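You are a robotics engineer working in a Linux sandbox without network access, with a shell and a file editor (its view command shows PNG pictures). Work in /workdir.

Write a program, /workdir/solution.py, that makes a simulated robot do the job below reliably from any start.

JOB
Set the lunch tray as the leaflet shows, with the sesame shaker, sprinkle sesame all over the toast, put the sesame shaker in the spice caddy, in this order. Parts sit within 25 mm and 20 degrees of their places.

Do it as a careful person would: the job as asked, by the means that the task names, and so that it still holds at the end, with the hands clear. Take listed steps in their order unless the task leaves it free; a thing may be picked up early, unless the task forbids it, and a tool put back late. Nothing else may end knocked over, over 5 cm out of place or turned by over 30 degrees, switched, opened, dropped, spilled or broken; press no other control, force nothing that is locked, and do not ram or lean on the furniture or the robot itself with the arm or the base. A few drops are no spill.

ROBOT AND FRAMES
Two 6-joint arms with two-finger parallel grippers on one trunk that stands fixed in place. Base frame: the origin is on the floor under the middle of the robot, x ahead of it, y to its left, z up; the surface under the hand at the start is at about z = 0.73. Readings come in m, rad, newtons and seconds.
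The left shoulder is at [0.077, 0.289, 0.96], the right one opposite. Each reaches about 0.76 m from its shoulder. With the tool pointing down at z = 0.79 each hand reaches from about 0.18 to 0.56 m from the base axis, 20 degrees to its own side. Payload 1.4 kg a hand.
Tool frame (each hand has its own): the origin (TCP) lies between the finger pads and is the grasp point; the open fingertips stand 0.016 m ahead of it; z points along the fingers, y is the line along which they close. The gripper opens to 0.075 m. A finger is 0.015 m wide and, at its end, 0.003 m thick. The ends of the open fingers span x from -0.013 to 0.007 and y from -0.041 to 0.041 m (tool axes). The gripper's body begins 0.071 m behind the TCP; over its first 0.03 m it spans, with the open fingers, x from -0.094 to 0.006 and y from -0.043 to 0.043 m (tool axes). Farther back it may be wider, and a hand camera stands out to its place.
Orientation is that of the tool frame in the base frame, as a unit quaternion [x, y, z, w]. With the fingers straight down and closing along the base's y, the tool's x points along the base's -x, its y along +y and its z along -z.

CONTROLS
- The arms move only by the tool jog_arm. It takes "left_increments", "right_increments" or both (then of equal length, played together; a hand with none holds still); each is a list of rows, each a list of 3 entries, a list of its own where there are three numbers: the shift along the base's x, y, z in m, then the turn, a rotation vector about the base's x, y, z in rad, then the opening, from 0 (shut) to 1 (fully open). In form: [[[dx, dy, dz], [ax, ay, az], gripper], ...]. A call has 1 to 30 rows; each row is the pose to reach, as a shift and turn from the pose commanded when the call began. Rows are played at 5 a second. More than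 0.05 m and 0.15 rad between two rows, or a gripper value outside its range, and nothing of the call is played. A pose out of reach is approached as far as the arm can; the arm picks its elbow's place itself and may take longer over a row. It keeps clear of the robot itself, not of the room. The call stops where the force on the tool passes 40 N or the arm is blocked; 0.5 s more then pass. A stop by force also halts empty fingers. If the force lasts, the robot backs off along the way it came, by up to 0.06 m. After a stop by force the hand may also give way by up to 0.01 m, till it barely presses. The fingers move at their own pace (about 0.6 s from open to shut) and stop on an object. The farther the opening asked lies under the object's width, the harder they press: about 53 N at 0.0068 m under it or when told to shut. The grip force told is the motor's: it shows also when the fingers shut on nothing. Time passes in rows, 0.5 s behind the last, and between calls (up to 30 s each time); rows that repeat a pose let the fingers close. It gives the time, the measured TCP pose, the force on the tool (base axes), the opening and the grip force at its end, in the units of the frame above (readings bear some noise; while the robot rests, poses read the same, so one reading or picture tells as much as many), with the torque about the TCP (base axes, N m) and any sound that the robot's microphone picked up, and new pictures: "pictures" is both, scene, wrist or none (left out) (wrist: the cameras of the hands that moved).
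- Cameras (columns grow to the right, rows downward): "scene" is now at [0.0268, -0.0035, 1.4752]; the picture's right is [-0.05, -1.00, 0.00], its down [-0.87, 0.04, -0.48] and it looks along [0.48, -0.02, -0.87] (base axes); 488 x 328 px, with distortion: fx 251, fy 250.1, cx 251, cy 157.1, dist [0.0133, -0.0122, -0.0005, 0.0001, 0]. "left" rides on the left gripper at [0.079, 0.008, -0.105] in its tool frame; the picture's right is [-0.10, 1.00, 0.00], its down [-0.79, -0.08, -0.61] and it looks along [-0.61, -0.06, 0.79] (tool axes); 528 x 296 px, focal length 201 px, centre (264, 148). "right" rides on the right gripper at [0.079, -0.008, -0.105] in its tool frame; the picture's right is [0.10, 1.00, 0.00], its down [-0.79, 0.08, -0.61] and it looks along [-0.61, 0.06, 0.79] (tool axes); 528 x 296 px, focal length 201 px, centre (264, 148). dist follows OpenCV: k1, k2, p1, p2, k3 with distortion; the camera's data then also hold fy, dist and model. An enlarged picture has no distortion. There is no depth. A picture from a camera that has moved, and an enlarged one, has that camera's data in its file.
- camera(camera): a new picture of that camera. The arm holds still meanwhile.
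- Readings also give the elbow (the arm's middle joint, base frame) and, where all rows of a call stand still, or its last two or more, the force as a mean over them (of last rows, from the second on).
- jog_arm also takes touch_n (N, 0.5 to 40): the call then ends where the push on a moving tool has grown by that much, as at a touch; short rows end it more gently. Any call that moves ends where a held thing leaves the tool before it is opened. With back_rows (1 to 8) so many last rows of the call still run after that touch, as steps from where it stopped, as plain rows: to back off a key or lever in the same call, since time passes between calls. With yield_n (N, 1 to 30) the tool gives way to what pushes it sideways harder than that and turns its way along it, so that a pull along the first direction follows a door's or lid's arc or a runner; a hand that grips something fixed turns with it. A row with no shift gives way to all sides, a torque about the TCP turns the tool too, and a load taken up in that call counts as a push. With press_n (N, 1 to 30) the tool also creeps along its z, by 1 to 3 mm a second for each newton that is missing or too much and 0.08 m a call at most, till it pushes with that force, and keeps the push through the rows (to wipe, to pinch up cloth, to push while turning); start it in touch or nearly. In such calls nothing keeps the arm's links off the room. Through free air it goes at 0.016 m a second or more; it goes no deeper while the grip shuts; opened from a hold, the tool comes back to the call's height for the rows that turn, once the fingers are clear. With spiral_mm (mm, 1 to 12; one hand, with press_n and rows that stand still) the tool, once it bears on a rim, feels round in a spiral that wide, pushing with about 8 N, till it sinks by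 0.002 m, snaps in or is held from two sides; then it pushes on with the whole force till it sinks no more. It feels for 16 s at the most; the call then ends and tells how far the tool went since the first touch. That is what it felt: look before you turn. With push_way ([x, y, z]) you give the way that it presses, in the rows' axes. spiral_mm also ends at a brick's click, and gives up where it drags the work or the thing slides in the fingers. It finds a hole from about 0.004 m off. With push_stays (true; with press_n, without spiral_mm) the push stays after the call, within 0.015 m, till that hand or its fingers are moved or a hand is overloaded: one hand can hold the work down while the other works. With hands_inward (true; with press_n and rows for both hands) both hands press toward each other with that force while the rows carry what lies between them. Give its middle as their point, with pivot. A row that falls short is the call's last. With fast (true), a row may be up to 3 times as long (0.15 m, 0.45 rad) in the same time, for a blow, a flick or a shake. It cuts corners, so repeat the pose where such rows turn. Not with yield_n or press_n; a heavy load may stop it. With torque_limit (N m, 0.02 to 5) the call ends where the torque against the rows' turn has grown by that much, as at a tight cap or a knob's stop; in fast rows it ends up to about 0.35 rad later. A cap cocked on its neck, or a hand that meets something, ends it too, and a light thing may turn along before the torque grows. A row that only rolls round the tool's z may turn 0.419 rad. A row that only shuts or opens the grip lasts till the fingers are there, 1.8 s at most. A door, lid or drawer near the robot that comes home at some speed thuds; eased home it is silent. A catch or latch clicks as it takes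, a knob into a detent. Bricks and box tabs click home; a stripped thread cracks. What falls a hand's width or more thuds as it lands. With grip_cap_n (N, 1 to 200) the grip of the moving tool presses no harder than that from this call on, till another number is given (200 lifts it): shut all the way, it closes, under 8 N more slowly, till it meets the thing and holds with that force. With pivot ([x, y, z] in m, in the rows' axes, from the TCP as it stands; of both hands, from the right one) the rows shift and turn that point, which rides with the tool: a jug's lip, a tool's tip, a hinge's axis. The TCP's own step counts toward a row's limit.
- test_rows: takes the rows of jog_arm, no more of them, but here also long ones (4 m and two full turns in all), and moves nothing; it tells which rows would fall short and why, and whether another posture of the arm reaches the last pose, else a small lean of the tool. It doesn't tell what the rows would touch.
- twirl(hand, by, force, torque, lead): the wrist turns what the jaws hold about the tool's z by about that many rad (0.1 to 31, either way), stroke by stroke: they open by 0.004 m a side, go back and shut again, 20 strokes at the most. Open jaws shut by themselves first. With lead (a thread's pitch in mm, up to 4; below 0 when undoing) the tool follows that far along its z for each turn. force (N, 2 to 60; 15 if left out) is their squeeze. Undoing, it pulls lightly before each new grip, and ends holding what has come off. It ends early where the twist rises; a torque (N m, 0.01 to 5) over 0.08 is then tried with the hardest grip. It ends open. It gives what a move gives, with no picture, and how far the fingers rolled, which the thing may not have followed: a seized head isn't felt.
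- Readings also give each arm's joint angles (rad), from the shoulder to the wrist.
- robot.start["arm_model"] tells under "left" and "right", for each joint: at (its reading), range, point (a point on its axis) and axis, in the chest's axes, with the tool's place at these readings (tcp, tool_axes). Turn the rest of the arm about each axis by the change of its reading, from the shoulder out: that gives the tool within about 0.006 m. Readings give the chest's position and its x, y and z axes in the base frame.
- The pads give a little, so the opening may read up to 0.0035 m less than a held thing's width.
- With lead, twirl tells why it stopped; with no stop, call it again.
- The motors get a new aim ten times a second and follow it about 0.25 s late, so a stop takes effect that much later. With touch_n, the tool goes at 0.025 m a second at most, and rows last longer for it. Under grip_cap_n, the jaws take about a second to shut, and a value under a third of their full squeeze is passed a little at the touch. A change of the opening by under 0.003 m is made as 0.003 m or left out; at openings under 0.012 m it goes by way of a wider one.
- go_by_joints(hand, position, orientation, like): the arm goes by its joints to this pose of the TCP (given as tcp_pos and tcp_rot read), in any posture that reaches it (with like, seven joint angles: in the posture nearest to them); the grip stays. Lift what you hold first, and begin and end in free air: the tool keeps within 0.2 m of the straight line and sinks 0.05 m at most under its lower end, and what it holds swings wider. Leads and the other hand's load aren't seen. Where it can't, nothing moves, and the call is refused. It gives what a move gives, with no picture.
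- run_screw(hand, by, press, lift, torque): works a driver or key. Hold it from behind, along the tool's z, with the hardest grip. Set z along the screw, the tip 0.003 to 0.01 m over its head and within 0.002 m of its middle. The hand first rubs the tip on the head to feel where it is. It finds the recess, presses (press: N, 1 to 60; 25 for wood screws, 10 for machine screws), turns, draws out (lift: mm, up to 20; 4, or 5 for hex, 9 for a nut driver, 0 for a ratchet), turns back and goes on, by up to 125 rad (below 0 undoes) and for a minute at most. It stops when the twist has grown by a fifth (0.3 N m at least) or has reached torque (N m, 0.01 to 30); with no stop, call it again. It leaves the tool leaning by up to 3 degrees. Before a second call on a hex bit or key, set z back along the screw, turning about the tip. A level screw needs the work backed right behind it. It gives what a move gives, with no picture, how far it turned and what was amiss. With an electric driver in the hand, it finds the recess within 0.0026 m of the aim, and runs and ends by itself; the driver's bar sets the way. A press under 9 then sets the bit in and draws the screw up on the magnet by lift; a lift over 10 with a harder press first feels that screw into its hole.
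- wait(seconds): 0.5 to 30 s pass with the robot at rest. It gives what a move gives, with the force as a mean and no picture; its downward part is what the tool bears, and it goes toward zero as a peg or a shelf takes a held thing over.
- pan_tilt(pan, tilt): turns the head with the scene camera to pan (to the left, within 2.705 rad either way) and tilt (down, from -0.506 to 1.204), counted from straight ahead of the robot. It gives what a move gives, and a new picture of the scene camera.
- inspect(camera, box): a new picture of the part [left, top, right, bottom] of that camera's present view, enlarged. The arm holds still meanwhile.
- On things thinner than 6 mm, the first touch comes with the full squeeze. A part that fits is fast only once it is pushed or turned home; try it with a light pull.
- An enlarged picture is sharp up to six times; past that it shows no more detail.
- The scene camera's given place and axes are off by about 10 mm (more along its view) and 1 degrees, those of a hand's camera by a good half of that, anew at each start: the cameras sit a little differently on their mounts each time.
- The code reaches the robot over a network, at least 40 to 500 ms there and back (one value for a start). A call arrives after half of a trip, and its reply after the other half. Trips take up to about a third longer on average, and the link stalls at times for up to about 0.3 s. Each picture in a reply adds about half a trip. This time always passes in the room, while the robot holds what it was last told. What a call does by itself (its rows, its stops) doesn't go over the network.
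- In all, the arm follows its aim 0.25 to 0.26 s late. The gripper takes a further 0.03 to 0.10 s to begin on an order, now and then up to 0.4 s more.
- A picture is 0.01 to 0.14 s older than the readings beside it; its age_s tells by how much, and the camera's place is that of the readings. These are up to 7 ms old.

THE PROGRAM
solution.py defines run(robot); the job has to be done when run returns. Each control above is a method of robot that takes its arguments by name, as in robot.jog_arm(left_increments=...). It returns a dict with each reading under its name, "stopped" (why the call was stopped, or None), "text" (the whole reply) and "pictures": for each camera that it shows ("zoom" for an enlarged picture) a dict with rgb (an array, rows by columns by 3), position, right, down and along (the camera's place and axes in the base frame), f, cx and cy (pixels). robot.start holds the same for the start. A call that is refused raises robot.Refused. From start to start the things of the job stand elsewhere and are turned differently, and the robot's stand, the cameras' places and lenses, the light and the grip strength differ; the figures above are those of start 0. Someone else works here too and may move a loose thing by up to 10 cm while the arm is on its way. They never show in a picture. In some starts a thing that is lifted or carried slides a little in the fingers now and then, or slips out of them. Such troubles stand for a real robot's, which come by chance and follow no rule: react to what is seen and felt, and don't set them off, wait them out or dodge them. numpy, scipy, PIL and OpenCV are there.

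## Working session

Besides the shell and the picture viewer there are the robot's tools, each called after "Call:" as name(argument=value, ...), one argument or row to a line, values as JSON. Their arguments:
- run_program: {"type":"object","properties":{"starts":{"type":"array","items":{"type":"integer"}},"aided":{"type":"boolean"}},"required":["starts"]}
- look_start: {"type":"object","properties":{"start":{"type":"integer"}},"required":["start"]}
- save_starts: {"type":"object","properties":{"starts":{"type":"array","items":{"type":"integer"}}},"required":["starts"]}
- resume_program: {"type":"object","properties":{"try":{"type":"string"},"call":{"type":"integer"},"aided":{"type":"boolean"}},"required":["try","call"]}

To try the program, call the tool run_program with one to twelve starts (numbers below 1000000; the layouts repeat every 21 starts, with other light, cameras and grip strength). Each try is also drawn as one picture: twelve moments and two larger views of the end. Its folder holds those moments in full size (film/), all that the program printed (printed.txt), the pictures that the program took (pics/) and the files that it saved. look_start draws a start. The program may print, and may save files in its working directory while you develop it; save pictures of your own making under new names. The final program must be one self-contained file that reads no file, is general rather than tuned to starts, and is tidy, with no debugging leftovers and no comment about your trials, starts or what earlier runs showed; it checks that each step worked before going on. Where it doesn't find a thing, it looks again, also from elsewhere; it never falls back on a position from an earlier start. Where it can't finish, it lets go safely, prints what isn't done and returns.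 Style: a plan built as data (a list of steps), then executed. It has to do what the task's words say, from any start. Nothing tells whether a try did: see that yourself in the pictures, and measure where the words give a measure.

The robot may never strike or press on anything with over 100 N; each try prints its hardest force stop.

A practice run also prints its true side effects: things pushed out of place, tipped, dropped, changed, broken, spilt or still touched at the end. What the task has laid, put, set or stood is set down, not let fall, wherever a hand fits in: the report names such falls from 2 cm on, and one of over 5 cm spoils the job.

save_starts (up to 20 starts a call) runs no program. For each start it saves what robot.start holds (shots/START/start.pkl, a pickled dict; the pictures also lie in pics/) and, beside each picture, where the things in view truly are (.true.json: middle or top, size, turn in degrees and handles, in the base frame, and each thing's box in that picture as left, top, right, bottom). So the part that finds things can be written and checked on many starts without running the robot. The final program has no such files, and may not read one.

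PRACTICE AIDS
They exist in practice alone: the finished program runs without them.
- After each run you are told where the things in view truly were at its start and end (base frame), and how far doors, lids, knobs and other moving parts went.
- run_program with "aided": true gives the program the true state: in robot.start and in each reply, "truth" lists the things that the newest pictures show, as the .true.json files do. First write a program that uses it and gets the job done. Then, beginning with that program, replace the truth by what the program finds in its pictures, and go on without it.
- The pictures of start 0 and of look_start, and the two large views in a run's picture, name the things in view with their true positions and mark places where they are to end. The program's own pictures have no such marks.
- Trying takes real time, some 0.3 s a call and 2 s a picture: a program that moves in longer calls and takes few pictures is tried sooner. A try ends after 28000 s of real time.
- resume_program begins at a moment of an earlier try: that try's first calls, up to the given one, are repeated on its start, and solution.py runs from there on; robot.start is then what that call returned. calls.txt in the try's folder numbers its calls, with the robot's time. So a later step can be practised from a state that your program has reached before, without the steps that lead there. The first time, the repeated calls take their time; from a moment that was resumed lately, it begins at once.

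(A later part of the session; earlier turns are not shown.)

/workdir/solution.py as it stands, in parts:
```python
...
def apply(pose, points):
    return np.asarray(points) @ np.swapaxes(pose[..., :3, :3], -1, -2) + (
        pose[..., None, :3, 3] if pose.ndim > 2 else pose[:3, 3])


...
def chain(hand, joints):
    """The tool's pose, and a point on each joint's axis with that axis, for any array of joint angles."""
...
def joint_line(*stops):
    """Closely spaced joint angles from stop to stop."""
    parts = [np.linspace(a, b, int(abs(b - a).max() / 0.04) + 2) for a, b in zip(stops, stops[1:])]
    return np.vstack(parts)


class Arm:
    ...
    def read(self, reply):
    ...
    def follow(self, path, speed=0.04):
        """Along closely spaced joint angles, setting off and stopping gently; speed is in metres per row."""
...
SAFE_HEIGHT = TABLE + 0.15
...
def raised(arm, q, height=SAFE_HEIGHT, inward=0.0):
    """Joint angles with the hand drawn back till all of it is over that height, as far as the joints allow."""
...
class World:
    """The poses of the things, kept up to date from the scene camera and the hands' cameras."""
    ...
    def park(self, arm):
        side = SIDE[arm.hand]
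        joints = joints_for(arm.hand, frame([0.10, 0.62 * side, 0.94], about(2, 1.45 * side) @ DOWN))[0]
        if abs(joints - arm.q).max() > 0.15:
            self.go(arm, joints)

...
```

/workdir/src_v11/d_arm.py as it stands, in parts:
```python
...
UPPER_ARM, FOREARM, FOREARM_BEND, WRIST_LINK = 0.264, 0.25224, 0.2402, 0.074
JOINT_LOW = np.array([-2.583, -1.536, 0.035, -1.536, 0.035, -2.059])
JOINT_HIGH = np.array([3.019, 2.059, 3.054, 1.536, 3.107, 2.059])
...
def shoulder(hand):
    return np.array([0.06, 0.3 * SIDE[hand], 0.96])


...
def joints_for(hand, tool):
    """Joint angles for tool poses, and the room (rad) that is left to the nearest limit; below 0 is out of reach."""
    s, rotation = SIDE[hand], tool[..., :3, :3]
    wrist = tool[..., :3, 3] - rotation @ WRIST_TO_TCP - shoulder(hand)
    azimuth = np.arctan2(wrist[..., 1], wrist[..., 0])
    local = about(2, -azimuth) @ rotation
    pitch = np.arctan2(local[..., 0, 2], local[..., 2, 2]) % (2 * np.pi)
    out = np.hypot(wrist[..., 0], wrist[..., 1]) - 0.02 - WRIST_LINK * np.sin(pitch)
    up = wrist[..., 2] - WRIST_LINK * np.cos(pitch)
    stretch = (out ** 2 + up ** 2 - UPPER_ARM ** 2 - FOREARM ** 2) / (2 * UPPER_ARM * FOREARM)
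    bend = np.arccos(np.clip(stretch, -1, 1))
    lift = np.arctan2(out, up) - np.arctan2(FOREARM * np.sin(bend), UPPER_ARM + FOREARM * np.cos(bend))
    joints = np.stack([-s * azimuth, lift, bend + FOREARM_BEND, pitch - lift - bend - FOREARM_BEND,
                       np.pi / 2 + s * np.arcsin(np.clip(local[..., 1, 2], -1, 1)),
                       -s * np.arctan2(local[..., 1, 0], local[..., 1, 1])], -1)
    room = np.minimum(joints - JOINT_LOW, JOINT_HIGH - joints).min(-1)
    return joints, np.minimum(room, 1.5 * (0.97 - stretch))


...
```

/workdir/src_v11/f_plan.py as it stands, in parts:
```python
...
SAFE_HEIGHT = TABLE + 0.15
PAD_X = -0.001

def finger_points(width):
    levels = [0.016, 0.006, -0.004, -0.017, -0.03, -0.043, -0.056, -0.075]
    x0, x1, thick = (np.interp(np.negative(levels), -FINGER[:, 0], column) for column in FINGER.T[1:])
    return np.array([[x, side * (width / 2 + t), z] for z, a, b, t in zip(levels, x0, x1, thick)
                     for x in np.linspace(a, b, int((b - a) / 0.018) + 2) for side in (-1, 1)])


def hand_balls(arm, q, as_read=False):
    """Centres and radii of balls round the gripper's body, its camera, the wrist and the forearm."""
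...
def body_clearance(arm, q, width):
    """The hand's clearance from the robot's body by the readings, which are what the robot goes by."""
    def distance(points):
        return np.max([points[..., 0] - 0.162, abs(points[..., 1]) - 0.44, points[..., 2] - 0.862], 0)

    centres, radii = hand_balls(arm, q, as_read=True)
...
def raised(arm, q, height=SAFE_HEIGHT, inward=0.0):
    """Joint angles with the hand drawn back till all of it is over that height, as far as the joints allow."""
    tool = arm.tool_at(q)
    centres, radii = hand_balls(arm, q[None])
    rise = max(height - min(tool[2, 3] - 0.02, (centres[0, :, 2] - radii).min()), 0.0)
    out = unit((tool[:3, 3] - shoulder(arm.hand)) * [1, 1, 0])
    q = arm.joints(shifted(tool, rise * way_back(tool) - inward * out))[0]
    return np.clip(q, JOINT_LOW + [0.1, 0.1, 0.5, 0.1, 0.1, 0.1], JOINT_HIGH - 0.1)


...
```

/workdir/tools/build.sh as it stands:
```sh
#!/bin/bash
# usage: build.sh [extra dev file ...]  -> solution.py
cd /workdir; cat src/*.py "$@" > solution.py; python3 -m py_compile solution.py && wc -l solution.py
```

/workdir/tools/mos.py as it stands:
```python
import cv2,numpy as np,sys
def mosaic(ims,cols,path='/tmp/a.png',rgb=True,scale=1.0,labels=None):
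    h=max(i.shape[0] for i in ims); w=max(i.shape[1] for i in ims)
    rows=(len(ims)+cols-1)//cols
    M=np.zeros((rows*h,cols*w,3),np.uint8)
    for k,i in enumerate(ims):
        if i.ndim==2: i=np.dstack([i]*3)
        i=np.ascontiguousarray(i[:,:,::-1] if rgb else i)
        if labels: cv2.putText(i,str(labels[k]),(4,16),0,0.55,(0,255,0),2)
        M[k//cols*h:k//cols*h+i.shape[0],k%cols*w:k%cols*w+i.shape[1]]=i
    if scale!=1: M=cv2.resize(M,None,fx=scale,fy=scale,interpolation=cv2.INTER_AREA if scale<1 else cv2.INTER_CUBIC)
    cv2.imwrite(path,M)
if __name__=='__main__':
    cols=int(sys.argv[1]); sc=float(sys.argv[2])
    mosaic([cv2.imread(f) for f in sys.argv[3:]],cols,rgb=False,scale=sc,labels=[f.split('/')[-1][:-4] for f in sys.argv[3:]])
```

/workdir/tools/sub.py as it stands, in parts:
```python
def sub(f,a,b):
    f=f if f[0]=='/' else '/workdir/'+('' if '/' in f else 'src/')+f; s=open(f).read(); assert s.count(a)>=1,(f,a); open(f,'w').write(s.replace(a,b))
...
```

Call:
run_program(
  starts=[161,11,1,150],
  aided=true,
)

```text
start 161: the program ran to its end; ended at 242 s after 107 calls; force stops 0; side effects: none; picture: runs/066_start161/film.png
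truly, at the start (base frame, m): lunch tray middle [0.428, -0.021, 0.738], turned -3.0 degrees; toast plate middle [0.359, 0.262, 0.74], turned -90.0 degrees; goulash bowl middle [0.336, -0.262, 0.758], turned 83.0 degrees; sprout salad dish middle [0.473, -0.235, 0.747], turned 84.0 degrees; small milk pack middle [0.45, -0.401, 0.766], turned -104.0 degrees; mandarin middle [0.321, -0.41, 0.75], turned -110.0 degrees; grape jelly cup middle [0.684, -0.318, 0.747], turned -81.0 degrees; school spoon middle [0.52, -0.459, 0.746], turned -91.0 degrees; drinking straw middle [0.44, -0.324, 0.797], turned -105.0 degrees; sesame shaker middle [0.618, 0.26, 0.773], turned 6.0 degrees; honey toast middle [0.36, 0.261, 0.743]; caddy top [0.533, 0.26, 0.735], turned -89.0 degrees; straw holder middle [0.44, -0.324, 0.747], turned -105.0 degrees; spoon rest middle [0.521, -0.451, 0.736], turned -91.0 degrees; spice caddy middle [0.533, 0.26, 0.741], turned -89.0 degrees
truly, at the end (base frame, m): lunch tray middle [0.428, -0.021, 0.738], turned -3.0 degrees; toast plate middle [0.359, 0.262, 0.74], turned -90.0 degrees; goulash bowl middle [0.336, -0.262, 0.758], turned 83.0 degrees; sprout salad dish middle [0.473, -0.235, 0.747], turned 84.0 degrees; small milk pack middle [0.45, -0.401, 0.766], turned -104.0 degrees; mandarin middle [0.321, -0.41, 0.75], turned -110.0 degrees; grape jelly cup middle [0.684, -0.318, 0.747], turned -81.0 degrees; school spoon middle [0.52, -0.459, 0.746], turned -91.0 degrees; drinking straw middle [0.44, -0.324, 0.797], turned -105.0 degrees; sesame shaker middle [0.618, 0.26, 0.773], turned 6.0 degrees; honey toast middle [0.36, 0.261, 0.743]; caddy top [0.533, 0.26, 0.735], turned -89.0 degrees
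left 0.80: F6 s0  | 0.70: F5 s0  | 0.62: F6 s0  | 0.55: F6 s0  | 0.50: F12 s0 
right 0.80: F5 s0  | 0.70: F6 s0  | 0.62: F6 s0  | 0.55: F5 s0  | 0.50: F6 s0

start 11: the program ran to its end; ended at 243 s after 106 calls; force stops 0; side effects: none; picture: runs/066_start11/film.png
truly, at the start (base frame, m): lunch tray middle [0.414, 0.049, 0.738], turned 178.0 degrees; toast plate middle [0.345, 0.337, 0.74], turned -91.0 degrees; goulash bowl middle [0.31, -0.241, 0.758], turned -109.0 degrees; sprout salad dish middle [0.462, -0.186, 0.747], turned -165.0 degrees; small milk pack middle [0.736, -0.316, 0.766], turned 174.0 degrees; mandarin middle [0.436, -0.348, 0.75], turned -52.0 degrees; grape jelly cup middle [0.357, -0.489, 0.747], turned -91.0 degrees; school spoon middle [0.588, -0.308, 0.746], turned -97.0 degrees; drinking straw middle [0.567, -0.172, 0.797], turned -89.0 degrees; sesame shaker middle [0.502, 0.29, 0.773], turned 179.0 degrees; honey toast middle [0.345, 0.336, 0.743]; caddy top [0.604, 0.408, 0.735], turned 151.0 degrees
truly, at the end (base frame, m): lunch tray middle [0.414, 0.049, 0.738], turned 178.0 degrees; toast plate middle [0.345, 0.337, 0.74], turned -91.0 degrees; goulash bowl middle [0.31, -0.241, 0.758], turned -109.0 degrees; sprout salad dish middle [0.462, -0.186, 0.747], turned -165.0 degrees; small milk pack middle [0.736, -0.316, 0.766], turned 174.0 degrees; mandarin middle [0.436, -0.348, 0.75], turned -52.0 degrees; grape jelly cup middle [0.357, -0.489, 0.747], turned -91.0 degrees; school spoon middle [0.588, -0.308, 0.746], turned -97.0 degrees; drinking straw middle [0.567, -0.172, 0.797], turned -89.0 degrees; sesame shaker middle [0.502, 0.29, 0.773], turned 179.0 degrees; honey toast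 middle [0.345, 0.336, 0.743]; caddy top [0.604, 0.408, 0.735], turned 151.0 degrees
left 0.80: F5 s0  | 0.70: F6 s0  | 0.62: F5 s0  | 0.55: F6 s0  | 0.50: F6 s0 
right 0.80: F5 s0  | 0.70: F6 s0  | 0.62: F6 s0  | 0.55: F5 s0  | 0.50: F5 s0

start 1: the program ran to its end; ended at 226 s after 106 calls; force stops 0; side effects: none; picture: runs/066_start1/film.png
truly, at the start (base frame, m): lunch tray middle [0.356, 0.016, 0.738], turned 91.0 degrees; toast plate middle [0.295, 0.332, 0.74], turned -84.0 degrees; goulash bowl middle [0.277, -0.272, 0.758], turned 10.0 degrees; sprout salad dish middle [0.424, -0.232, 0.747], turned -94.0 degrees; small milk pack middle [0.283, -0.538, 0.766], turned -42.0 degrees; mandarin middle [0.266, -0.457, 0.75], turned 178.0 degrees; grape jelly cup middle [0.625, -0.389, 0.747], turned 27.0 degrees; school spoon middle [0.463, -0.371, 0.746], turned -95.0 degrees; drinking straw middle [0.603, -0.226, 0.797], turned -68.0 degrees; sesame shaker middle [0.517, 0.245, 0.773], turned -145.0 degrees; honey toast middle [0.296, 0.332, 0.743]; caddy top [0.478, 0.384, 0.735], turned -67.0 degrees; spice caddy middle [0.478, 0.384, 0.741], turned -67.0 degrees; spoon rest middle [0.463, -0.364, 0.736], turned -95.0 degrees; school lunch leaflet middle [0.71, 0.065, 0.863], turned -81.0 degrees; straw holder middle [0.603, -0.226, 0.747], turned -68.0 degrees
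truly, at the end (base frame, m): lunch tray middle [0.356, 0.016, 0.738], turned 91.0 degrees; toast plate middle [0.295, 0.332, 0.74], turned -84.0 degrees; goulash bowl middle [0.277, -0.272, 0.758], turned 10.0 degrees; sprout salad dish middle [0.424, -0.232, 0.747], turned -94.0 degrees; small milk pack middle [0.283, -0.538, 0.766], turned -42.0 degrees; mandarin middle [0.266, -0.457, 0.75], turned 178.0 degrees; grape jelly cup middle [0.625, -0.389, 0.747], turned 27.0 degrees; school spoon middle [0.463, -0.371, 0.746], turned -95.0 degrees; drinking straw middle [0.603, -0.226, 0.797], turned -68.0 degrees; sesame shaker middle [0.517, 0.245, 0.773], turned -145.0 degrees; honey toast middle [0.296, 0.332, 0.743]; caddy top [0.478, 0.384, 0.735], turned -67.0 degrees
left 0.80: F5 s0  | 0.70: F5 s0  | 0.62: F6 s0  | 0.55: F6 s0  | 0.50: F5 s0 
right 0.80: F6 s0  | 0.70: F4 s0  | 0.62: F5 s0  | 0.55: F5 s0  | 0.50: F5 s0

start 150: the program ran to its end; ended at 221 s after 106 calls; force stops 0; side effects: none; picture: runs/066_start150/film.png
truly, at the start (base frame, m): lunch tray middle [0.423, 0.075, 0.738], turned -5.0 degrees; toast plate middle [0.352, 0.397, 0.74], turned -77.0 degrees; goulash bowl middle [0.309, -0.256, 0.758], turned -57.0 degrees; sprout salad dish middle [0.478, -0.189, 0.747], turned -101.0 degrees; small milk pack middle [0.619, -0.283, 0.766], turned -35.0 degrees; mandarin middle [0.467, -0.295, 0.75], turned 15.0 degrees; grape jelly cup middle [0.491, -0.495, 0.747], turned -176.0 degrees; school spoon middle [0.543, -0.364, 0.746], turned -89.0 degrees; drinking straw middle [0.575, -0.201, 0.797], turned -86.0 degrees; sesame shaker middle [0.528, 0.283, 0.773], turned -30.0 degrees; honey toast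 middle [0.352, 0.396, 0.743]; caddy top [0.586, 0.422, 0.735], turned -84.0 degrees; spoon rest middle [0.543, -0.356, 0.736], turned -89.0 degrees
truly, at the end (base frame, m): lunch tray middle [0.423, 0.075, 0.738], turned -5.0 degrees; toast plate middle [0.352, 0.397, 0.74], turned -77.0 degrees; goulash bowl middle [0.309, -0.256, 0.758], turned -57.0 degrees; sprout salad dish middle [0.478, -0.189, 0.747], turned -101.0 degrees; small milk pack middle [0.619, -0.283, 0.766], turned -35.0 degrees; mandarin middle [0.467, -0.295, 0.75], turned 15.0 degrees; grape jelly cup middle [0.491, -0.495, 0.747], turned -176.0 degrees; school spoon middle [0.543, -0.364, 0.746], turned -89.0 degrees; drinking straw middle [0.575, -0.201, 0.797], turned -86.0 degrees; sesame shaker middle [0.528, 0.283, 0.773], turned -30.0 degrees; honey toast middle [0.352, 0.396, 0.743]; caddy top [0.586, 0.422, 0.735], turned -84.0 degrees
left 0.80: F6 s0  | 0.70: F6 s0  | 0.62: F6 s0  | 0.55: F6 s0  | 0.50: F6 s0 
right 0.80: F6 s0  | 0.70: F5 s0  | 0.62: F2 s0  | 0.55: F3 s0  | 0.50: F5 s0
```

```bash
cd /workdir; cat > dev/t_osc.py <<'EOF'

def run(robot):
    np.set_printoptions(precision=3,suppress=True,linewidth=200)
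    w=World(robot); arm=w.arms[0]
    w.park(arm)
    qe=np.array([-0.356,1.381,0.535,1.201,0.714,1.393]); arm.opening=0.066; d=np.array([0,-0.5,1,-0.5,0,0])
    for extra in (0,0,0.1,0.25):
        try:
            mid=raised(arm,qe,SAFE_HEIGHT,0.08); goal=qe+d*extra
            arm.follow(joint_line(arm.q,raised(arm,arm.q),mid,goal)); print('extra',extra,((arm.q-goal)*1000).round())
            for j in range(7):
                r=arm.read(robot.wait(seconds=0.5))
                print('  ',((arm.q-goal)*1000).round(),np.round(r['left_force']),r['left_ft_torque'],r['stopped'],[l[13:] for l in r['text'].split('\n') if 'stops' in l])
        except Trouble as e: print(e)
        try: arm.follow(joint_line(arm.q,raised(arm,qe,SAFE_HEIGHT,0.2)),0.02)
        except Trouble as e: print(e)
EOF
tools/build.sh dev/t_osc.py; python3 - <<'EOF'
import sys; sys.path.insert(0,'/workdir')
import solution as S, numpy as np
np.set_printoptions(precision=3,suppress=True)
t,p,a=S.chain('left',np.array([-0.356,1.381,0.535,1.201,0.714,1.393])); print(t,p,a[4],S.apply(t,[0.079,0.008,-0.105]))
t,p,a=S.chain('left',np.array([-0.356,1.379,0.483,1.192,0.719,1.395])); print(S.apply(t,[0.079,0.008,-0.105]))
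EOF
```

```text
2236 solution.py
[[ 0.042 -0.96   0.278  0.607]
 [-0.672 -0.233 -0.703  0.339]
 [ 0.739 -0.158 -0.655  0.833]
 [ 0.     0.     0.     1.   ]] [[0.06  0.3   0.96 ]
 [0.079 0.307 0.96 ]
 [0.322 0.397 1.01 ]
 [0.557 0.485 0.983]
 [0.559 0.485 0.909]
 [0.559 0.485 0.909]] [0.937 0.348 0.025] [0.573 0.358 0.959]
[0.576 0.358 0.971]
```

Call:
run_program(
  starts=[161],
  aided=true,
)

```text
start 161: the program ran to its end; ended at 80 s after 38 calls; force stops 1, the hardest at 40 N; side effects: none; picture: runs/067_start161/film.png
truly, at the start (base frame, m): lunch tray middle [0.428, -0.021, 0.738], turned -3.0 degrees; toast plate middle [0.359, 0.262, 0.74], turned -90.0 degrees; goulash bowl middle [0.336, -0.262, 0.758], turned 83.0 degrees; sprout salad dish middle [0.473, -0.235, 0.747], turned 84.0 degrees; small milk pack middle [0.45, -0.401, 0.766], turned -104.0 degrees; mandarin middle [0.321, -0.41, 0.75], turned -110.0 degrees; grape jelly cup middle [0.684, -0.318, 0.747], turned -81.0 degrees; school spoon middle [0.52, -0.459, 0.746], turned -91.0 degrees; drinking straw middle [0.44, -0.324, 0.797], turned -105.0 degrees; sesame shaker middle [0.618, 0.26, 0.773], turned 6.0 degrees; honey toast middle [0.36, 0.261, 0.743]; caddy top [0.533, 0.26, 0.735], turned -89.0 degrees; straw holder middle [0.44, -0.324, 0.747], turned -105.0 degrees; spoon rest middle [0.521, -0.451, 0.736], turned -91.0 degrees; spice caddy middle [0.533, 0.26, 0.741], turned -89.0 degrees
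truly, at the end (base frame, m): lunch tray middle [0.428, -0.021, 0.738], turned -3.0 degrees; toast plate middle [0.359, 0.262, 0.74], turned -90.0 degrees; goulash bowl middle [0.336, -0.262, 0.758], turned 83.0 degrees; sprout salad dish middle [0.473, -0.235, 0.747], turned 84.0 degrees; small milk pack middle [0.45, -0.401, 0.766], turned -104.0 degrees; mandarin middle [0.321, -0.41, 0.75], turned -110.0 degrees; grape jelly cup middle [0.684, -0.318, 0.747], turned -81.0 degrees; school spoon middle [0.52, -0.459, 0.746], turned -91.0 degrees; drinking straw middle [0.44, -0.324, 0.797], turned -105.0 degrees; sesame shaker middle [0.618, 0.26, 0.773], turned 6.0 degrees; honey toast middle [0.36, 0.261, 0.743]; caddy top [0.533, 0.26, 0.735], turned -89.0 degrees; spice caddy middle [0.533, 0.26, 0.741], turned -89.0 degrees; straw holder middle [0.44, -0.324, 0.747], turned -105.0 degrees; spoon rest middle [0.521, -0.451, 0.736], turned -91.0 degrees
14.  11. -18.   9.  15.] [-3. -2.  1.] [0.05, -0.03, 0.02] None []
   [  5. -14.  11. -18.   9.  15.] [-3. -1.  1.] [0.07, -0.02, 0.03] None []
extra 0 [  0.   8. -29. -16.   2.   0.]
   [  0.  20. -25.   0.   0.   0.] [-1. -0. -0.] [0.03, -0.04, -0.01] None []
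   [ 0. 29. 18. 10.  0.  0.] [ 5.  2. -1.] [-0.01, 0.02, -0.01] stopped (left hand): the force on the tool passed its limit at 40 N (the readings are from after the stop); the commanded pose is now the measured one [' 1, the hardest at 40 N']
   [ 0. 24. 24. -2.  0.  0.] [ 4.  2. -0.] [-0.02, 0.01, 0.04] None [' 1, the hardest at 40 N']
   [ 0. 24. 24. -2.  0.  0.] [ 4.  2. -1.] [0.01, 0.02, -0.02] None [' 1, the hardest at 40 N']
   [ 0. 24. 25. -2.  0.  0.] [ 3.  2. -0.] [0.02, 0.04, -0.05] None [' 1, the hardest at 40 N']
   [ 0. 24. 25. -2.  0.  0.] [ 3.  1. -1.] [0.0, 0.05, 0.02] None [' 1, the hardest at 40 N']
   [ 0. 22. 25. -2.  0.  0.] [ 3.  1. -0.] [0.01, 0.02, 0.03] None [' 1, the hardest at 40 N']
extra 0.1 [  0.  -5.  13. -18.   5.   3.]
   [  0.  -5.   7. -17.   5.   3.] [-4. -2.  0.] [0.07, -0.04, -0.03] None [' 1, the hardest at 40 N']
   [  0.  -5.   7. -17.   3.   3.] [-4. -2.  0.] [0.08, 0.0, -0.04] None [' 1, the hardest at 40 N']
   [  0.  -3.   7. -17.   3.   3.] [-4. -3.  0.] [0.06, -0.02, 0.0] None [' 1, the hardest at 40 N']
   [  0.  -3.   7. -17.   3.   3.] [-3. -1. -1.] [0.06, -0.05, -0.03] None [' 1, the hardest at 40 N']
   [  0.  -3.   7. -17.   3.   3.] [-2. -1.  0.] [0.07, -0.01, -0.01] None [' 1, the hardest at 40 N']
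   [  0.  -3.   6. -17.   3.   3.] [-3. -2. -0.] [0.04, -0.05, -0.01] None [' 1, the hardest at 40 N']
   [  0.  -3.   6. -17.   3.   3.] [-3. -2.  1.] [0.06, -0.01, 0.0] None [' 1, the hardest at 40 N']
extra 0.25 [  0. -12.  20. -20.  -2.   5.]
   [  0. -12.  20. -20.  -4.   5.] [-5. -3.  1.] [0.07, -0.01, 0.02] None [' 1, the hardest at 40 N']
   [  0. -12.  20. -20.  -4.   5.] [-5. -1.  1.] [0.03, -0.02, -0.02] None [' 1, the hardest at 40 N']
   [  0. -12.  20. -20.  -4.   5.] [-4. -2.  1.] [0.07, -0.03, -0.05] None [' 1, the hardest at 40 N']
   [  0. -10.  20. -20.  -4.   5.] [-3. -1.  2.] [0.07, -0.01, -0.01] None [' 1, the hardest at 40 N']
   [  0. -10.  20. -20.  -4.   5.] [-3. -2.  1.] [0.06, -0.03, -0.03] None [' 1, the hardest at 40 N']
   [  0. -10.  20. -20.  -4.   5.] [-4. -2.  1.] [0.06, 0.01, 0.01] None [' 1, the hardest at 40 N']
   [  0. -10.  18. -20.  -4.   5.] [-3. -2.  1.] [0.05, -0.03, -0.03] None [' 1, the hardest at 40 N']
```

```bash
cd /workdir; cat > dev/t_osc.py <<'EOF'

def run(robot):
    np.set_printoptions(precision=3,suppress=True,linewidth=200)
    w=World(robot)
    for arm in w.arms: w.park(arm)
    qe=np.array([-0.5,1.33,0.535,1.201,0.714,1.393]); d=np.array([0,-0.5,1,-0.5,0,0])
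    arm=w.arms[0]; out=[]
    arm.follow(joint_line(arm.q,raised(arm,arm.q),qe+0.7*d-[0,0.2,0,0,0,0]))
    for q2 in (0.05,-0.15):
      for extra in (-0.03,0,0.04,0.08,0.15):
        stops=0; T=[]
        for rep in range(8):
            goal=qe+d*extra+[0,q2,0,0,0,0]
            try:
                arm.follow(joint_line(arm.q,goal+d*(0.3+0.06*rep)-[0,0.08,0,0,0,0],goal))
                r=arm.read(robot.wait(seconds=2.5)); stops+=bool(r['stopped'])
            except Trouble as e: stops+=1
        out.append('%.2f/%.2f:%d'%(goal[1],goal[2],stops))
    print(' '.join(out))
EOF
tools/build.sh dev/t_osc.py
```

```text
2239 solution.py
```

Call:
run_program(
  starts=[161,1],
  aided=true,
)

```text
start 161: the program ran to its end; ended at 456 s after 163 calls; force stops 3, the hardest at 40 N; side effects: none; picture: runs/068_start161/film.png
truly, at the start (base frame, m): lunch tray middle [0.428, -0.021, 0.738], turned -3.0 degrees; toast plate middle [0.359, 0.262, 0.74], turned -90.0 degrees; goulash bowl middle [0.336, -0.262, 0.758], turned 83.0 degrees; sprout salad dish middle [0.473, -0.235, 0.747], turned 84.0 degrees; small milk pack middle [0.45, -0.401, 0.766], turned -104.0 degrees; mandarin middle [0.321, -0.41, 0.75], turned -110.0 degrees; grape jelly cup middle [0.684, -0.318, 0.747], turned -81.0 degrees; school spoon middle [0.52, -0.459, 0.746], turned -91.0 degrees; drinking straw middle [0.44, -0.324, 0.797], turned -105.0 degrees; sesame shaker middle [0.618, 0.26, 0.773], turned 6.0 degrees; honey toast middle [0.36, 0.261, 0.743]; caddy top [0.533, 0.26, 0.735], turned -89.0 degrees; straw holder middle [0.44, -0.324, 0.747], turned -105.0 degrees; spoon rest middle [0.521, -0.451, 0.736], turned -91.0 degrees; spice caddy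 middle [0.533, 0.26, 0.741], turned -89.0 degrees
truly, at the end (base frame, m): lunch tray middle [0.428, -0.021, 0.738], turned -3.0 degrees; toast plate middle [0.359, 0.262, 0.74], turned -90.0 degrees; goulash bowl middle [0.336, -0.262, 0.758], turned 83.0 degrees; sprout salad dish middle [0.473, -0.235, 0.747], turned 84.0 degrees; small milk pack middle [0.45, -0.401, 0.766], turned -104.0 degrees; mandarin middle [0.321, -0.41, 0.75], turned -110.0 degrees; grape jelly cup middle [0.684, -0.318, 0.747], turned -81.0 degrees; school spoon middle [0.52, -0.459, 0.746], turned -91.0 degrees; drinking straw middle [0.44, -0.324, 0.797], turned -105.0 degrees; sesame shaker middle [0.618, 0.26, 0.773], turned 6.0 degrees; honey toast middle [0.36, 0.261, 0.743]; caddy top [0.533, 0.26, 0.735], turned -89.0 degrees; spice caddy middle [0.533, 0.26, 0.741], turned -89.0 degrees
1.40/0.51:1 1.38/0.54:0 1.36/0.58:0 1.34/0.61:0 1.31/0.69:0 1.20/0.51:2 1.18/0.54:0 1.16/0.58:0 1.14/0.61:0 1.11/0.69:0

start 1: the program ran to its end; ended at 438 s after 163 calls; force stops 0; side effects: none; picture: runs/068_start1/film.png
truly, at the start (base frame, m): lunch tray middle [0.356, 0.016, 0.738], turned 91.0 degrees; toast plate middle [0.295, 0.332, 0.74], turned -84.0 degrees; goulash bowl middle [0.277, -0.272, 0.758], turned 10.0 degrees; sprout salad dish middle [0.424, -0.232, 0.747], turned -94.0 degrees; small milk pack middle [0.283, -0.538, 0.766], turned -42.0 degrees; mandarin middle [0.266, -0.457, 0.75], turned 178.0 degrees; grape jelly cup middle [0.625, -0.389, 0.747], turned 27.0 degrees; school spoon middle [0.463, -0.371, 0.746], turned -95.0 degrees; drinking straw middle [0.603, -0.226, 0.797], turned -68.0 degrees; sesame shaker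 middle [0.517, 0.245, 0.773], turned -145.0 degrees; honey toast middle [0.296, 0.332, 0.743]; caddy top [0.478, 0.384, 0.735], turned -67.0 degrees; spice caddy middle [0.478, 0.384, 0.741], turned -67.0 degrees; spoon rest middle [0.463, -0.364, 0.736], turned -95.0 degrees; school lunch leaflet middle [0.71, 0.065, 0.863], turned -81.0 degrees; straw holder middle [0.603, -0.226, 0.747], turned -68.0 degrees
truly, at the end (base frame, m): lunch tray middle [0.356, 0.016, 0.738], turned 91.0 degrees; toast plate middle [0.295, 0.332, 0.74], turned -84.0 degrees; goulash bowl middle [0.277, -0.272, 0.758], turned 10.0 degrees; sprout salad dish middle [0.424, -0.232, 0.747], turned -94.0 degrees; small milk pack middle [0.283, -0.538, 0.766], turned -42.0 degrees; mandarin middle [0.266, -0.457, 0.75], turned 178.0 degrees; grape jelly cup middle [0.625, -0.389, 0.747], turned 27.0 degrees; school spoon middle [0.463, -0.371, 0.746], turned -95.0 degrees; drinking straw middle [0.603, -0.226, 0.797], turned -68.0 degrees; sesame shaker middle [0.517, 0.245, 0.773], turned -145.0 degrees; honey toast middle [0.296, 0.332, 0.743]; caddy top [0.478, 0.384, 0.735], turned -67.0 degrees; spice caddy middle [0.478, 0.384, 0.741], turned -67.0 degrees; school lunch leaflet middle [0.71, 0.065, 0.863], turned -81.0 degrees
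1.40/0.51:0 1.38/0.54:0 1.36/0.58:0 1.34/0.61:0 1.31/0.69:0 1.20/0.51:0 1.18/0.54:0 1.16/0.58:0 1.14/0.61:0 1.11/0.69:0
```

```bash
cd /workdir; d=runs/062_start152; grep -n "robot's body" -B5 -A12 $d/log.txt | cut -c1-420 | head -50; grep -l "out of reach" runs/06[02]*/log.txt; grep -h "out of reach" runs/0[56]*/log.txt | cut -c1-260 | head -20
```

```text
27-[70]   fingers 0.000 width 0.0044 grip 58.8 F [-0.1  1.2 -0.7]
28-[74] look r None d [-1  0  0 -3  4  1] mil 0.96/51 jel 0.55/11 spo 1.00/13 bow 1.00/35 | bowl pos [ 246.5 -497.3  743. ] tilt 1.0 TRUE [0.231, -0.5, 0.771] z0 0.741 tilt 1 yaw 46.0
29-[77]   reach err [-2.   3.7  0.6 11.1  3.2 -6. ] F [ 0.8 -0.5 -2. ]
30-[78] look r None d [ 0  0  0  0 -2 -2] mil 0.96/56 jel 0.45/22 spo 1.00/13 bow 1.00/35 | bowl pos [ 248.4 -495.7  741.2] tilt 0.7 TRUE [0.232, -0.498, 0.77] z0 0.74 tilt 1 yaw 48.0
31-[82] look r None d [ 0  0  0 -1  1  1] mil 0.94/65 jel 0.58/33 spo 1.00/12 bow 0.97/36 | bowl pos [ 245.  -490.1  742. ] tilt 0.2 TRUE [0.229, -0.493, 0.77] z0 0.741 tilt 1 yaw 48.0
32:[84]   ! jog_arm None right hand out of reach, approached as far as the arm can: row 13 (row 13: the arm would meet the robot's body; short by 0.004 m and 0.0 rad)
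33:[85]   ! jog_arm None right hand out of reach, approached as far as the arm can: row 1 (row 1: the arm would meet the robot's body; short by 0.025 m and 0.017 rad)
34-[85] TROUBLE a move was refused: row 1 steps farther than a row can; nothing moved
35-[87]   travel heights [42. 12.] cost 0.23
36-[93] scan missing  tra0.84 lea0.99 pla0.91 toa0.63 mil0.97 jel0.94 man1.00 sal0.99 spo1.00 str0.87 sha0.74 cad0.70
37:[95]   ! jog_arm None right hand out of reach, approached as far as the arm can: row 16 (row 16: the arm would meet the robot's body; short by 0.004 m and 0.0 rad)
38:[96]   ! jog_arm None right hand out of reach, approached as far as the arm can: row 1 (row 1: the arm would meet the robot's body; short by 0.018 m and 0.017 rad)
39:[98]   ! jog_arm None right hand out of reach, approached as far as the arm can: row 1 (row 1: the arm would meet the robot's body; short by 0.013 m and 0.0 rad)
40-[99]   travel heights [76.7 28. ] cost 0.55
41-[100] look r tray d [ 1  0  0  0 -2  1] tra 0.90/30 pla 1.00/37 mil 1.00/17 man 1.00/33 sal 1.00/9 str 0.76/37 bow 0.97/36 | bowl pos [291.1 -60.4 763.6] tilt 0.6 TRUE [0.28, -0.064, 0.793] z0 0.763 tilt 1 yaw 50.0
42-[103] look r tray d [ 0  0  0 -1  0  0] tra 0.70/30 pla 1.00/39 mil 0.92/13 man 1.00/31 str 0.74/38 bow 0.86/35 | bowl pos [282.  -57.4 761. ] tilt 2.1 TRUE [0.267, -0.062, 0.793] z0 0.763 tilt 1 yaw 49.0
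43-[105] look r tray d [0 0 0 0 0 2] tra 0.76/25 pla 1.00/42 mil 0.92/12 man 0.97/31 str 0.74/38 bow 0.91/35 | bowl pos [279.2 -56.3 763.5] tilt 0.7 TRUE [0.261, -0.062, 0.796] z0 0.766 tilt 2 yaw 50.0
44-[108]   let go bowl [ 232.8 -102.1  794.9] F [-1.9 -0.7 -1.1]
45-[109]   fingers 0.015 width 0.0153 grip 0.1 F [-1.3 -1.3  0.2]
46-[118] scan missing  tra0.82 lea0.99 pla0.91 toa0.63 bow0.74 mil0.98 jel0.93 man1.00 sal0.98 spo1.00 str0.87 sha0.76 cad0.66
47-[118] TAKE salad right tilt 17 at [-42.7  -1.   38.8] cock [0.0, 0.0, 0.0] cost 0.3 cpu 26
48-[121] look r salad d [  2   0   1   0 -10  -4] tra 0.32/19 pla 0.56/9 bow 0.62/13 jel 0.91/11 man 1.00/30 sal 1.00/45 spo 0.72/18 str 0.76/29 | salad pos [ 362.5 -234.4  730. ] tilt 0.0 TRUE [0.348, -0.239, 0.747] z0 0.73 tilt 0 yaw -93.0
49-[123] look r salad d [ 0  1  1  1 -3  2] tra 0.42/19 bow 0.00/6 jel 1.00/4 man 1.00/44 sal 0.79/58 spo 1.00/31 str 0.76/49 | salad pos [ 363.1 -234.4  730. ] tilt 0.0 TRUE [0.348, -0.239, 0.747] z0 0.73 tilt 0 yaw -93.0
50-[128]   fingers 0.000 width 0.0040 grip 58.4 F [-0.6 -0.2  2.1]
51-[132] look r None d [0 0 0 0 1 0] tra 0.47/19 man 0.98/51 spo 1.00/34 str 0.75/53 sal 0.78/27 | salad pos [ 365.2 -231.6  740.9] tilt 1.7 TRUE [0.35, -0.237, 0.759] z0 0.739 tilt 2 yaw -90.0
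runs/060_start152/log.txt
runs/062_start152/log.txt
[200] TROUBLE a pose is out of reach
[196] TROUBLE a pose is out of reach
[226] TROUBLE a pose is out of reach
[187] TROUBLE a pose is out of reach
[232] TROUBLE a pose is out of reach
[80]   ! jog_arm None right hand out of reach, approached as far as the arm can: row 14 (row 14: the arm would meet the robot's body; short by 0.012 m and 0.0 rad)
[80] TROUBLE the right arm was stopped: out of reach
[358]   ! jog_arm None left hand out of reach, approached as far as the arm can: row 1 (row 1: the arm can't take that pose from this posture; short by 0.0 m and 0.052 rad)
[358] TROUBLE the left arm was stopped: out of reach
[301] TROUBLE a pose is out of reach
[241]   ! jog_arm None left hand out of reach, approached as far as the arm can: row 14 (row 14: the arm would meet the robot's body; short by 0.02 m and 0.052 rad)
[241] TROUBLE the left arm was stopped: out of reach
[326]   ! jog_arm None left hand out of reach, approached as far as the arm can: row 1 (row 1: the arm can't take that pose from this posture; short by 0.0 m and 0.052 rad)
[326] TROUBLE the left arm was stopped: out of reach
[327]   ! jog_arm None left hand out of reach, approached as far as the arm can: row 7 (row 7: joint 4 at its end (1 is at the shoulder); short by 0.004 m and 0.0 rad)
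[327] TROUBLE the left arm was stopped: out of reach
[395]   ! jog_arm None right hand out of reach, approached as far as the arm can: row 3 (row 3: the arm would meet the robot's body; short by 0.006 m and 0.0 rad)
[395] TROUBLE the right arm was stopped: out of reach
[396]   ! jog_arm None right hand out of reach, approached as far as the arm can: row 4 (row 4: the arm would meet the robot's body; short by 0.014 m and 0.0 rad)
[396] TROUBLE the right arm was stopped: out of reach
```

```bash
cd /workdir; cat > dev/t_body.py <<'EOF'

def run(robot):
    np.set_printoptions(precision=3,suppress=True,linewidth=200)
    s=robot.start; print([l for l in s['text'].split('\n') if l.startswith('right')])
    q=np.delete(s['right_joint angles'],2); t,p,a=chain('right',q); print(t,p,a[4])
    class A: hand='right'
    c,r=hand_balls(A,q[None],True); print(np.c_[c[0],r][12:]); print('clear',body_clearance(A,q[None],0.004), apply(t,finger_points(0.004))[:,0].min())
    for d in ([-0.02,0,0],[0,0.05,0],[0,0.12,0],[0,-0.05,0],[0,0,0.02],[0,0,-0.02],[-0.02,0,0.03],[-0.02,0,0.08],[-0.03,0,0.12]):
        print(d,robot.test_rows(right_increments=[[d,[0,0,0],0]])['text'][:170])
    r=robot.pan_tilt(pan=-1.0,tilt=1.1); cv2.imwrite('s0.png',r['pictures']['scene']['rgb'][...,::-1])
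EOF
tools/build.sh dev/t_body.py
```

```text
2230 solution.py
```

Call:
resume_program(
  try="062_start152",
  call=84,
  aided=true,
)

```text
start 152: the program ran to its end; ended at 191 s after 10 calls; force stops 0; side effects: ln bowl is still touched; picture: runs/069_start152/film.png
truly, at the start (base frame, m): lunch tray middle [0.289, 0.044, 0.738], turned -89.0 degrees; toast plate middle [0.257, 0.406, 0.74], turned -82.0 degrees; goulash bowl middle [0.229, -0.494, 0.758], turned 50.0 degrees; sprout salad dish middle [0.348, -0.239, 0.747], turned -93.0 degrees; small milk pack middle [0.34, -0.366, 0.766], turned -95.0 degrees; mandarin middle [0.237, -0.237, 0.75], turned 108.0 degrees; grape jelly cup middle [0.607, -0.288, 0.747], turned -149.0 degrees; school spoon middle [0.47, -0.318, 0.746], turned -97.0 degrees; drinking straw middle [0.5, -0.074, 0.797], turned -80.0 degrees; sesame shaker middle [0.518, 0.268, 0.773], turned -99.0 degrees; honey toast middle [0.257, 0.405, 0.743]; caddy top [0.448, 0.423, 0.735], turned -123.0 degrees; straw holder middle [0.499, -0.074, 0.747], turned -80.0 degrees; school lunch leaflet middle [0.674, 0.002, 0.863], turned -90.0 degrees; spoon rest middle [0.471, -0.311, 0.736], turned -97.0 degrees; spice caddy middle [0.448, 0.423, 0.741], turned -123.0 degrees
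truly, at the end (base frame, m): lunch tray middle [0.289, 0.044, 0.738], turned -89.0 degrees; toast plate middle [0.258, 0.116, 0.744], turned -81.0 degrees; goulash bowl middle [0.24, -0.364, 0.804], turned 48.0 degrees; sprout salad dish middle [0.348, -0.239, 0.747], turned -93.0 degrees; small milk pack middle [0.34, -0.366, 0.766], turned -95.0 degrees; mandarin middle [0.237, -0.237, 0.75], turned 108.0 degrees; grape jelly cup middle [0.607, -0.288, 0.747], turned -149.0 degrees; school spoon middle [0.47, -0.318, 0.746], turned -97.0 degrees; drinking straw middle [0.5, -0.074, 0.797], turned -80.0 degrees; sesame shaker middle [0.518, 0.268, 0.773], turned -99.0 degrees; honey toast middle [0.259, 0.116, 0.747]; caddy top [0.448, 0.423, 0.735], turned -123.0 degrees; spoon rest middle [0.471, -0.311, 0.736], turned -97.0 degrees
['right_tcp_pos: [0.201, -0.3976, 0.8351]', 'right_tcp_rot: [0.341, 0.936, 0.083, 0.028]', 'right_force: [1.3, -0.7, -3.0]', 'right_ft_torque: [-0.13, 0.1, 0.02]', 'right_width: 0.0044', 'right_grip_force: 59.3', 'right_joint angles: [-0.757, -0.019, 0.0, 2.473, 0.702, 1.398, -0.059]', 'right_elbow: [0.0711, -0.3099, 1.2241]', "right hand out of reach, approached as far as the arm can: row 13 (row 13: the arm would meet the robot's body; short by 0.004 m and 0.0 rad)", "right joints allow a turn about the tool's z of: [1.222, -2.094]"]
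[[-0.766  0.634  0.108  0.201]
 [ 0.643  0.754  0.135 -0.397]
 [ 0.004  0.172 -0.985  0.835]
 [ 0.     0.     0.     1.   ]] [[ 0.06  -0.3    0.96 ]
 [ 0.075 -0.314  0.96 ]
 [ 0.071 -0.31   1.224]
 [ 0.218 -0.449  1.073]
 [ 0.217 -0.448  0.999]
 [ 0.217 -0.448  0.999]] [-0.727  0.687  0.014]
[[ 0.17  -0.396  0.945  0.018]
 [ 0.151 -0.38   0.945  0.018]
 [ 0.117 -0.363  0.947  0.027]
 [ 0.221 -0.443  0.958  0.042]
 [ 0.217 -0.448  0.999  0.046]
 [ 0.246 -0.476  0.998  0.044]
 [ 0.268 -0.496  0.998  0.042]
 [ 0.218 -0.449  1.073  0.056]
 [ 0.174 -0.407  1.118  0.05 ]]
clear [0.013] 0.16647407014610682
[-0.02, 0, 0] right hand would fall short: row 1 (row 1: the arm would meet the robot's body; short by 0.02 m and 0.0 rad; no clear posture reaches the last pose from here; it does wit
[0, 0.05, 0] right hand would fall short: row 1 (row 1: the arm would meet the robot's body; short by 0.05 m and 0.0 rad; no clear posture reaches the last pose from here; it does wit
[0, 0.12, 0] right hand would fall short: row 1 (row 1: the arm would meet the robot's body; short by 0.12 m and 0.0 rad; another posture of the arm reaches the last pose)
[0, -0.05, 0] every row is in reach
[0, 0, 0.02] every row is in reach
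[0, 0, -0.02] every row is in reach
[-0.02, 0, 0.03] right hand would fall short: row 1 (row 1: the arm would meet the robot's body; short by 0.036 m and 0.0 rad; no clear posture reaches the last pose from here; it does wi
[-0.02, 0, 0.08] right hand would fall short: row 1 (row 1: the arm would meet the robot's body; short by 0.082 m and 0.0 rad; another posture of the arm reaches the last pose)
[-0.03, 0, 0.12] right hand would fall short: row 1 (row 1: the arm would meet the robot's body; short by 0.123 m and 0.0 rad; another posture of the arm reaches the last pose)
```

```bash
cd /workdir; cp -r src src_v12; python3 - <<'EOF'
exec(open('tools/sub.py').read())
sub('d_arm.py','np.minimum(room, 1.5 * (0.97 - stretch))','np.minimum(room, 1.5 * (MOST_STRETCH - stretch))')
sub('d_arm.py','JOINT_LOW = ','MOST_STRETCH = 0.955  # the cosine of the elbow\'s bend; a straighter arm shudders\nJOINT_LOW = ')
sub('f_plan.py','''    return np.clip(q, JOINT_LOW + [0.1, 0.1, 0.5, 0.1, 0.1, 0.1], JOINT_HIGH - 0.1)''',
'''    q += max(EASY_ELBOW - q[2], 0.0) * np.array([0.0, -0.5, 1.0, -0.5, 0.0, 0.0])
    return np.clip(q, JOINT_LOW + 0.1, JOINT_HIGH - 0.1)''')
sub('f_plan.py','PAD_X = -0.001','EASY_ELBOW = 0.75\nPAD_X = -0.001')
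sub('f_plan.py','''        return np.max([points[..., 0] - 0.162, abs(points[..., 1]) - 0.44, points[..., 2] - 0.862], 0)
''','''        trunk = np.max([points[..., 0] - 0.162, abs(points[..., 1]) - 0.44, points[..., 2] - 0.862], 0)
        return np.minimum(trunk, np.linalg.norm((points - shoulder(arm.hand))[..., :2], axis=-1) - 0.068)
''')
EOF
cat /tmp/l2.py; cat tools/margin.py | head -40; cat tools/lay.py
```

```text
exec(open('/workdir/tools/lay.py').read())
for i in map(int,sys.argv[1:]):
    P,arms=setup(i,1.0,i); s=''
    for st in PLAN[:7]+PLAN[8:9]:
        goal=P[st.anchor]@frame(st.place)
        c=choose_grip(arms,st.thing,P[st.thing],goal,P,sight_cost if st.thing=='straw' else None)
        s+=' %s %s'%(st.thing[:3],'%.1f'%c.cost if c else 'NO')
        if st.thing=='plate':
            s+=' (x %.3f rise %.0f)'%(P['plate'][0,3]-0.094,1000*thing_rise('plate',P['plate'][None],without(P,'plate'))[0])
            P['toast']=goal@frame(rotation=about(2,0.4))
        P[st.thing]=goal
    print(i,s,flush=True)
exec(open('/workdir/tools/lay.py').read())
for i in map(int,sys.argv[1:]):
    P,arms=setup(i,0.0,i); s=''
    for st in PLAN[:7]+PLAN[8:9]+PLAN[-1:]:
        goal=P[st.anchor]@frame(st.place); n=st.thing; got=None
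        for d in (0.06,0.05,0.04,0.03,0.02,0.01,0.0):
            p=P[n][:3,3]; out=unit((p-min((shoulder(h) for h in SIDE),key=lambda x:np.linalg.norm(x-p)))*[1,1,0])
            Q={k:(shifted(v,d*out) if k!='robot' else v) for k,v in P.items()}
            if choose_grip(arms,n,Q[n],shifted(goal,d*out) if n in('straw','shaker') else None,Q,sight_cost if n=='straw' else None): got=d; break
        if got!=0.06: s+=' %s %s'%(n,got)
        if n=='plate': P['toast']=goal@frame(rotation=about(2,0.4))
        P[n]=goal
    print(i,s,flush=True)
exec(open('/workdir/tools/dv.py').read())
import json
class R: pass
def layout(i):
    T={}
    for k in (i,105+i,126+i):
      for f in glob.glob(f'/workdir/shots/{k}/pics/*.true.json'):
        j=json.load(open(f)); j=j if isinstance(j,list) else j.get('things',j)
        for t in j: T[t['name']]=t
    if i<10: T.update(pickle.load(open(f'/workdir/runs/007_start{i}/survey.pkl','rb'))['T'])
    return T
def setup(i,noise=0.0,seed=0):
    T=layout(i); P=true_poses(T); r=R(); r.start=pickle.load(open(f'/workdir/shots/{i}/start.pkl','rb'))
    arms=[Arm(r,h) for h in SIDE]; rng=np.random.default_rng(seed)
    for a in arms: a.errors=noise*rng.normal(size=24)*np.r_[[0.0057]*3,[0.009]*3,ERROR_SPREAD[6:18],np.zeros(6)]
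    y=yaw_of(P['tray']); y=y if abs(wrap(y+np.radians(125)))<np.pi/2 else y+np.pi
    P['tray']=frame(P['tray'][:3,3],about(2,y)); P['robot']=frame([0,0,TABLE])
    P['toast']=P['plate']@frame(rotation=about(2,np.pi/2))
    P['rest']=P['spoon']; P['holder']=P['straw']
    if 'caddy' not in P: P['caddy']=frame([0.55,0.40,TABLE],about(2,-np.pi/2))
    if 'shaker' not in P: P['shaker']=shifted(P['caddy'],[0,-0.12,0])
    P['caddy'][2,3]=TABLE
    t=T.get('school lunch leaflet')
    P['leaflet']=frame([t['centre'][0]-0.095,t['centre'][1],TABLE],about(2,np.radians(t['yaw']))) if t else pickle.load(open('/workdir/dev/leaflets.pkl','rb'))[i]
    return P,arms
def laid(P):
    P=dict(P)
    for s in PLAN[:7]+PLAN[8:9]: P[s.thing]=P[s.anchor]@frame(s.place)
    P['toast']=P['plate']@frame(rotation=about(2,0.4))
    return P
```

```bash
cd /workdir; tools/build.sh dev/log.py; cp /tmp/l2.py tools/l2.py; head -12 tools/dv.py; (OMP_NUM_THREADS=1 python3 tools/l2.py 0 1 2 3 4 5 6 7 8 9 > /tmp/o1 2>&1 &  OMP_NUM_THREADS=1 python3 tools/l2.py 10 11 12 13 14 15 16 17 18 19 > /tmp/o2 2>&1; wait); cat /tmp/o1 /tmp/o2
```

```text
2372 solution.py
import sys,glob,pickle,time
sys.path[:0]=['/workdir/tools']
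from mos import mosaic
import os
for _f in sorted(glob.glob('/workdir/src/*.py')): exec(compile(open(_f).read(),_f,'exec'))
np.set_printoptions(precision=3,suppress=True,linewidth=170)
NAMES={'tray':'lunch tray','plate':'toast plate','bowl':'goulash bowl','salad':'sprout salad dish','milk':'small milk pack','mandarin':'mandarin','jelly':'grape jelly cup','spoon':'school spoon','straw':'drinking straw','shaker':'sesame shaker','caddy':'caddy'}
def true_poses(T):
    P={}
    for k,n in NAMES.items():
        if n in T:
            t=T[n]; c=t.get('centre',t.get('top')); z=t['foot_top_z'][0] if 'foot_top_z' in t else 0.73
0  pla 0.6 (x 0.272 rise 12) bow 0.2 sal 0.5 mil 0.5 str 1.1 man 1.7 jel 1.2 spo 1.6
1  pla 0.5 (x 0.201 rise 12) bow 0.2 sal 0.3 mil 0.5 str 1.4 man 2.0 jel 1.2 spo 1.6
2  pla 0.5 (x 0.227 rise 12) bow 0.2 sal 0.3 mil 0.4 str 1.1 man 1.0 jel 0.9 spo 1.6
3  pla 0.6 (x 0.258 rise 12) bow 0.3 sal 0.3 mil 0.8 str 1.1 man 0.7 jel 0.5 spo NO
4  pla 0.5 (x 0.261 rise 12) bow 0.2 sal 0.3 mil 0.4 str 0.7 man 1.0 jel 1.3 spo 1.6
5  pla 0.5 (x 0.163 rise 12) bow 0.4 sal 0.3 mil 0.3 str 1.2 man 2.1 jel 1.4 spo NO
6  pla 0.5 (x 0.309 rise 12) bow 0.2 sal 18.5 mil 0.6 str 1.4 man NO jel NO spo 2.6
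7  pla 0.5 (x 0.200 rise 12) bow 0.2 sal 0.3 mil 0.6 str 0.7 man 1.1 jel 0.8 spo 1.6
8  pla 0.5 (x 0.280 rise 12) bow 0.2 sal 0.5 mil 0.4 str 2.2 man 1.0 jel 1.7 spo 1.6
9  pla 0.5 (x 0.207 rise 12) bow 0.2 sal 0.3 mil 0.6 str 1.1 man 1.0 jel 0.8 spo 3.0
10  pla 0.5 (x 0.326 rise 12) bow 0.2 sal 0.4 mil 0.4 str 1.4 man NO jel 1.8 spo 1.9
11  pla 0.6 (x 0.251 rise 12) bow 0.2 sal 0.2 mil 3.4 str 1.2 man 0.8 jel 0.5 spo NO
12  pla 0.6 (x 0.254 rise 12) bow 0.2 sal 0.3 mil 1.1 str 1.4 man NO jel 2.0 spo 1.6
13  pla 0.6 (x 0.198 rise 12) bow 0.2 sal 0.5 mil 0.5 str 0.8 man 1.7 jel 1.6 spo 1.8
14  pla 0.5 (x 0.265 rise 12) bow 0.2 sal 0.3 mil 0.8 str 0.7 man 0.8 jel 1.1 spo 3.4
15  pla 0.5 (x 0.274 rise 12) bow 0.2 sal 0.5 mil 2.1 str 0.7 man 1.0 jel 0.7 spo 2.3
16  pla 0.6 (x 0.271 rise 12) bow 0.2 sal 0.5 mil 0.7 str 1.1 man 2.1 jel 1.2 spo 2.4
17  pla 0.6 (x 0.326 rise 12) bow 0.2 sal 0.4 mil 0.4 str 1.5 man 2.2 jel 1.1 spo 2.4
18  pla 0.5 (x 0.205 rise 12) bow 0.3 sal 0.5 mil 6.7 str 1.1 man NO jel NO spo 1.6
19  pla 0.6 (x 0.205 rise 12) bow 0.2 sal 0.4 mil 0.5 str 0.7 man 1.4 jel 0.7 spo 1.8
```

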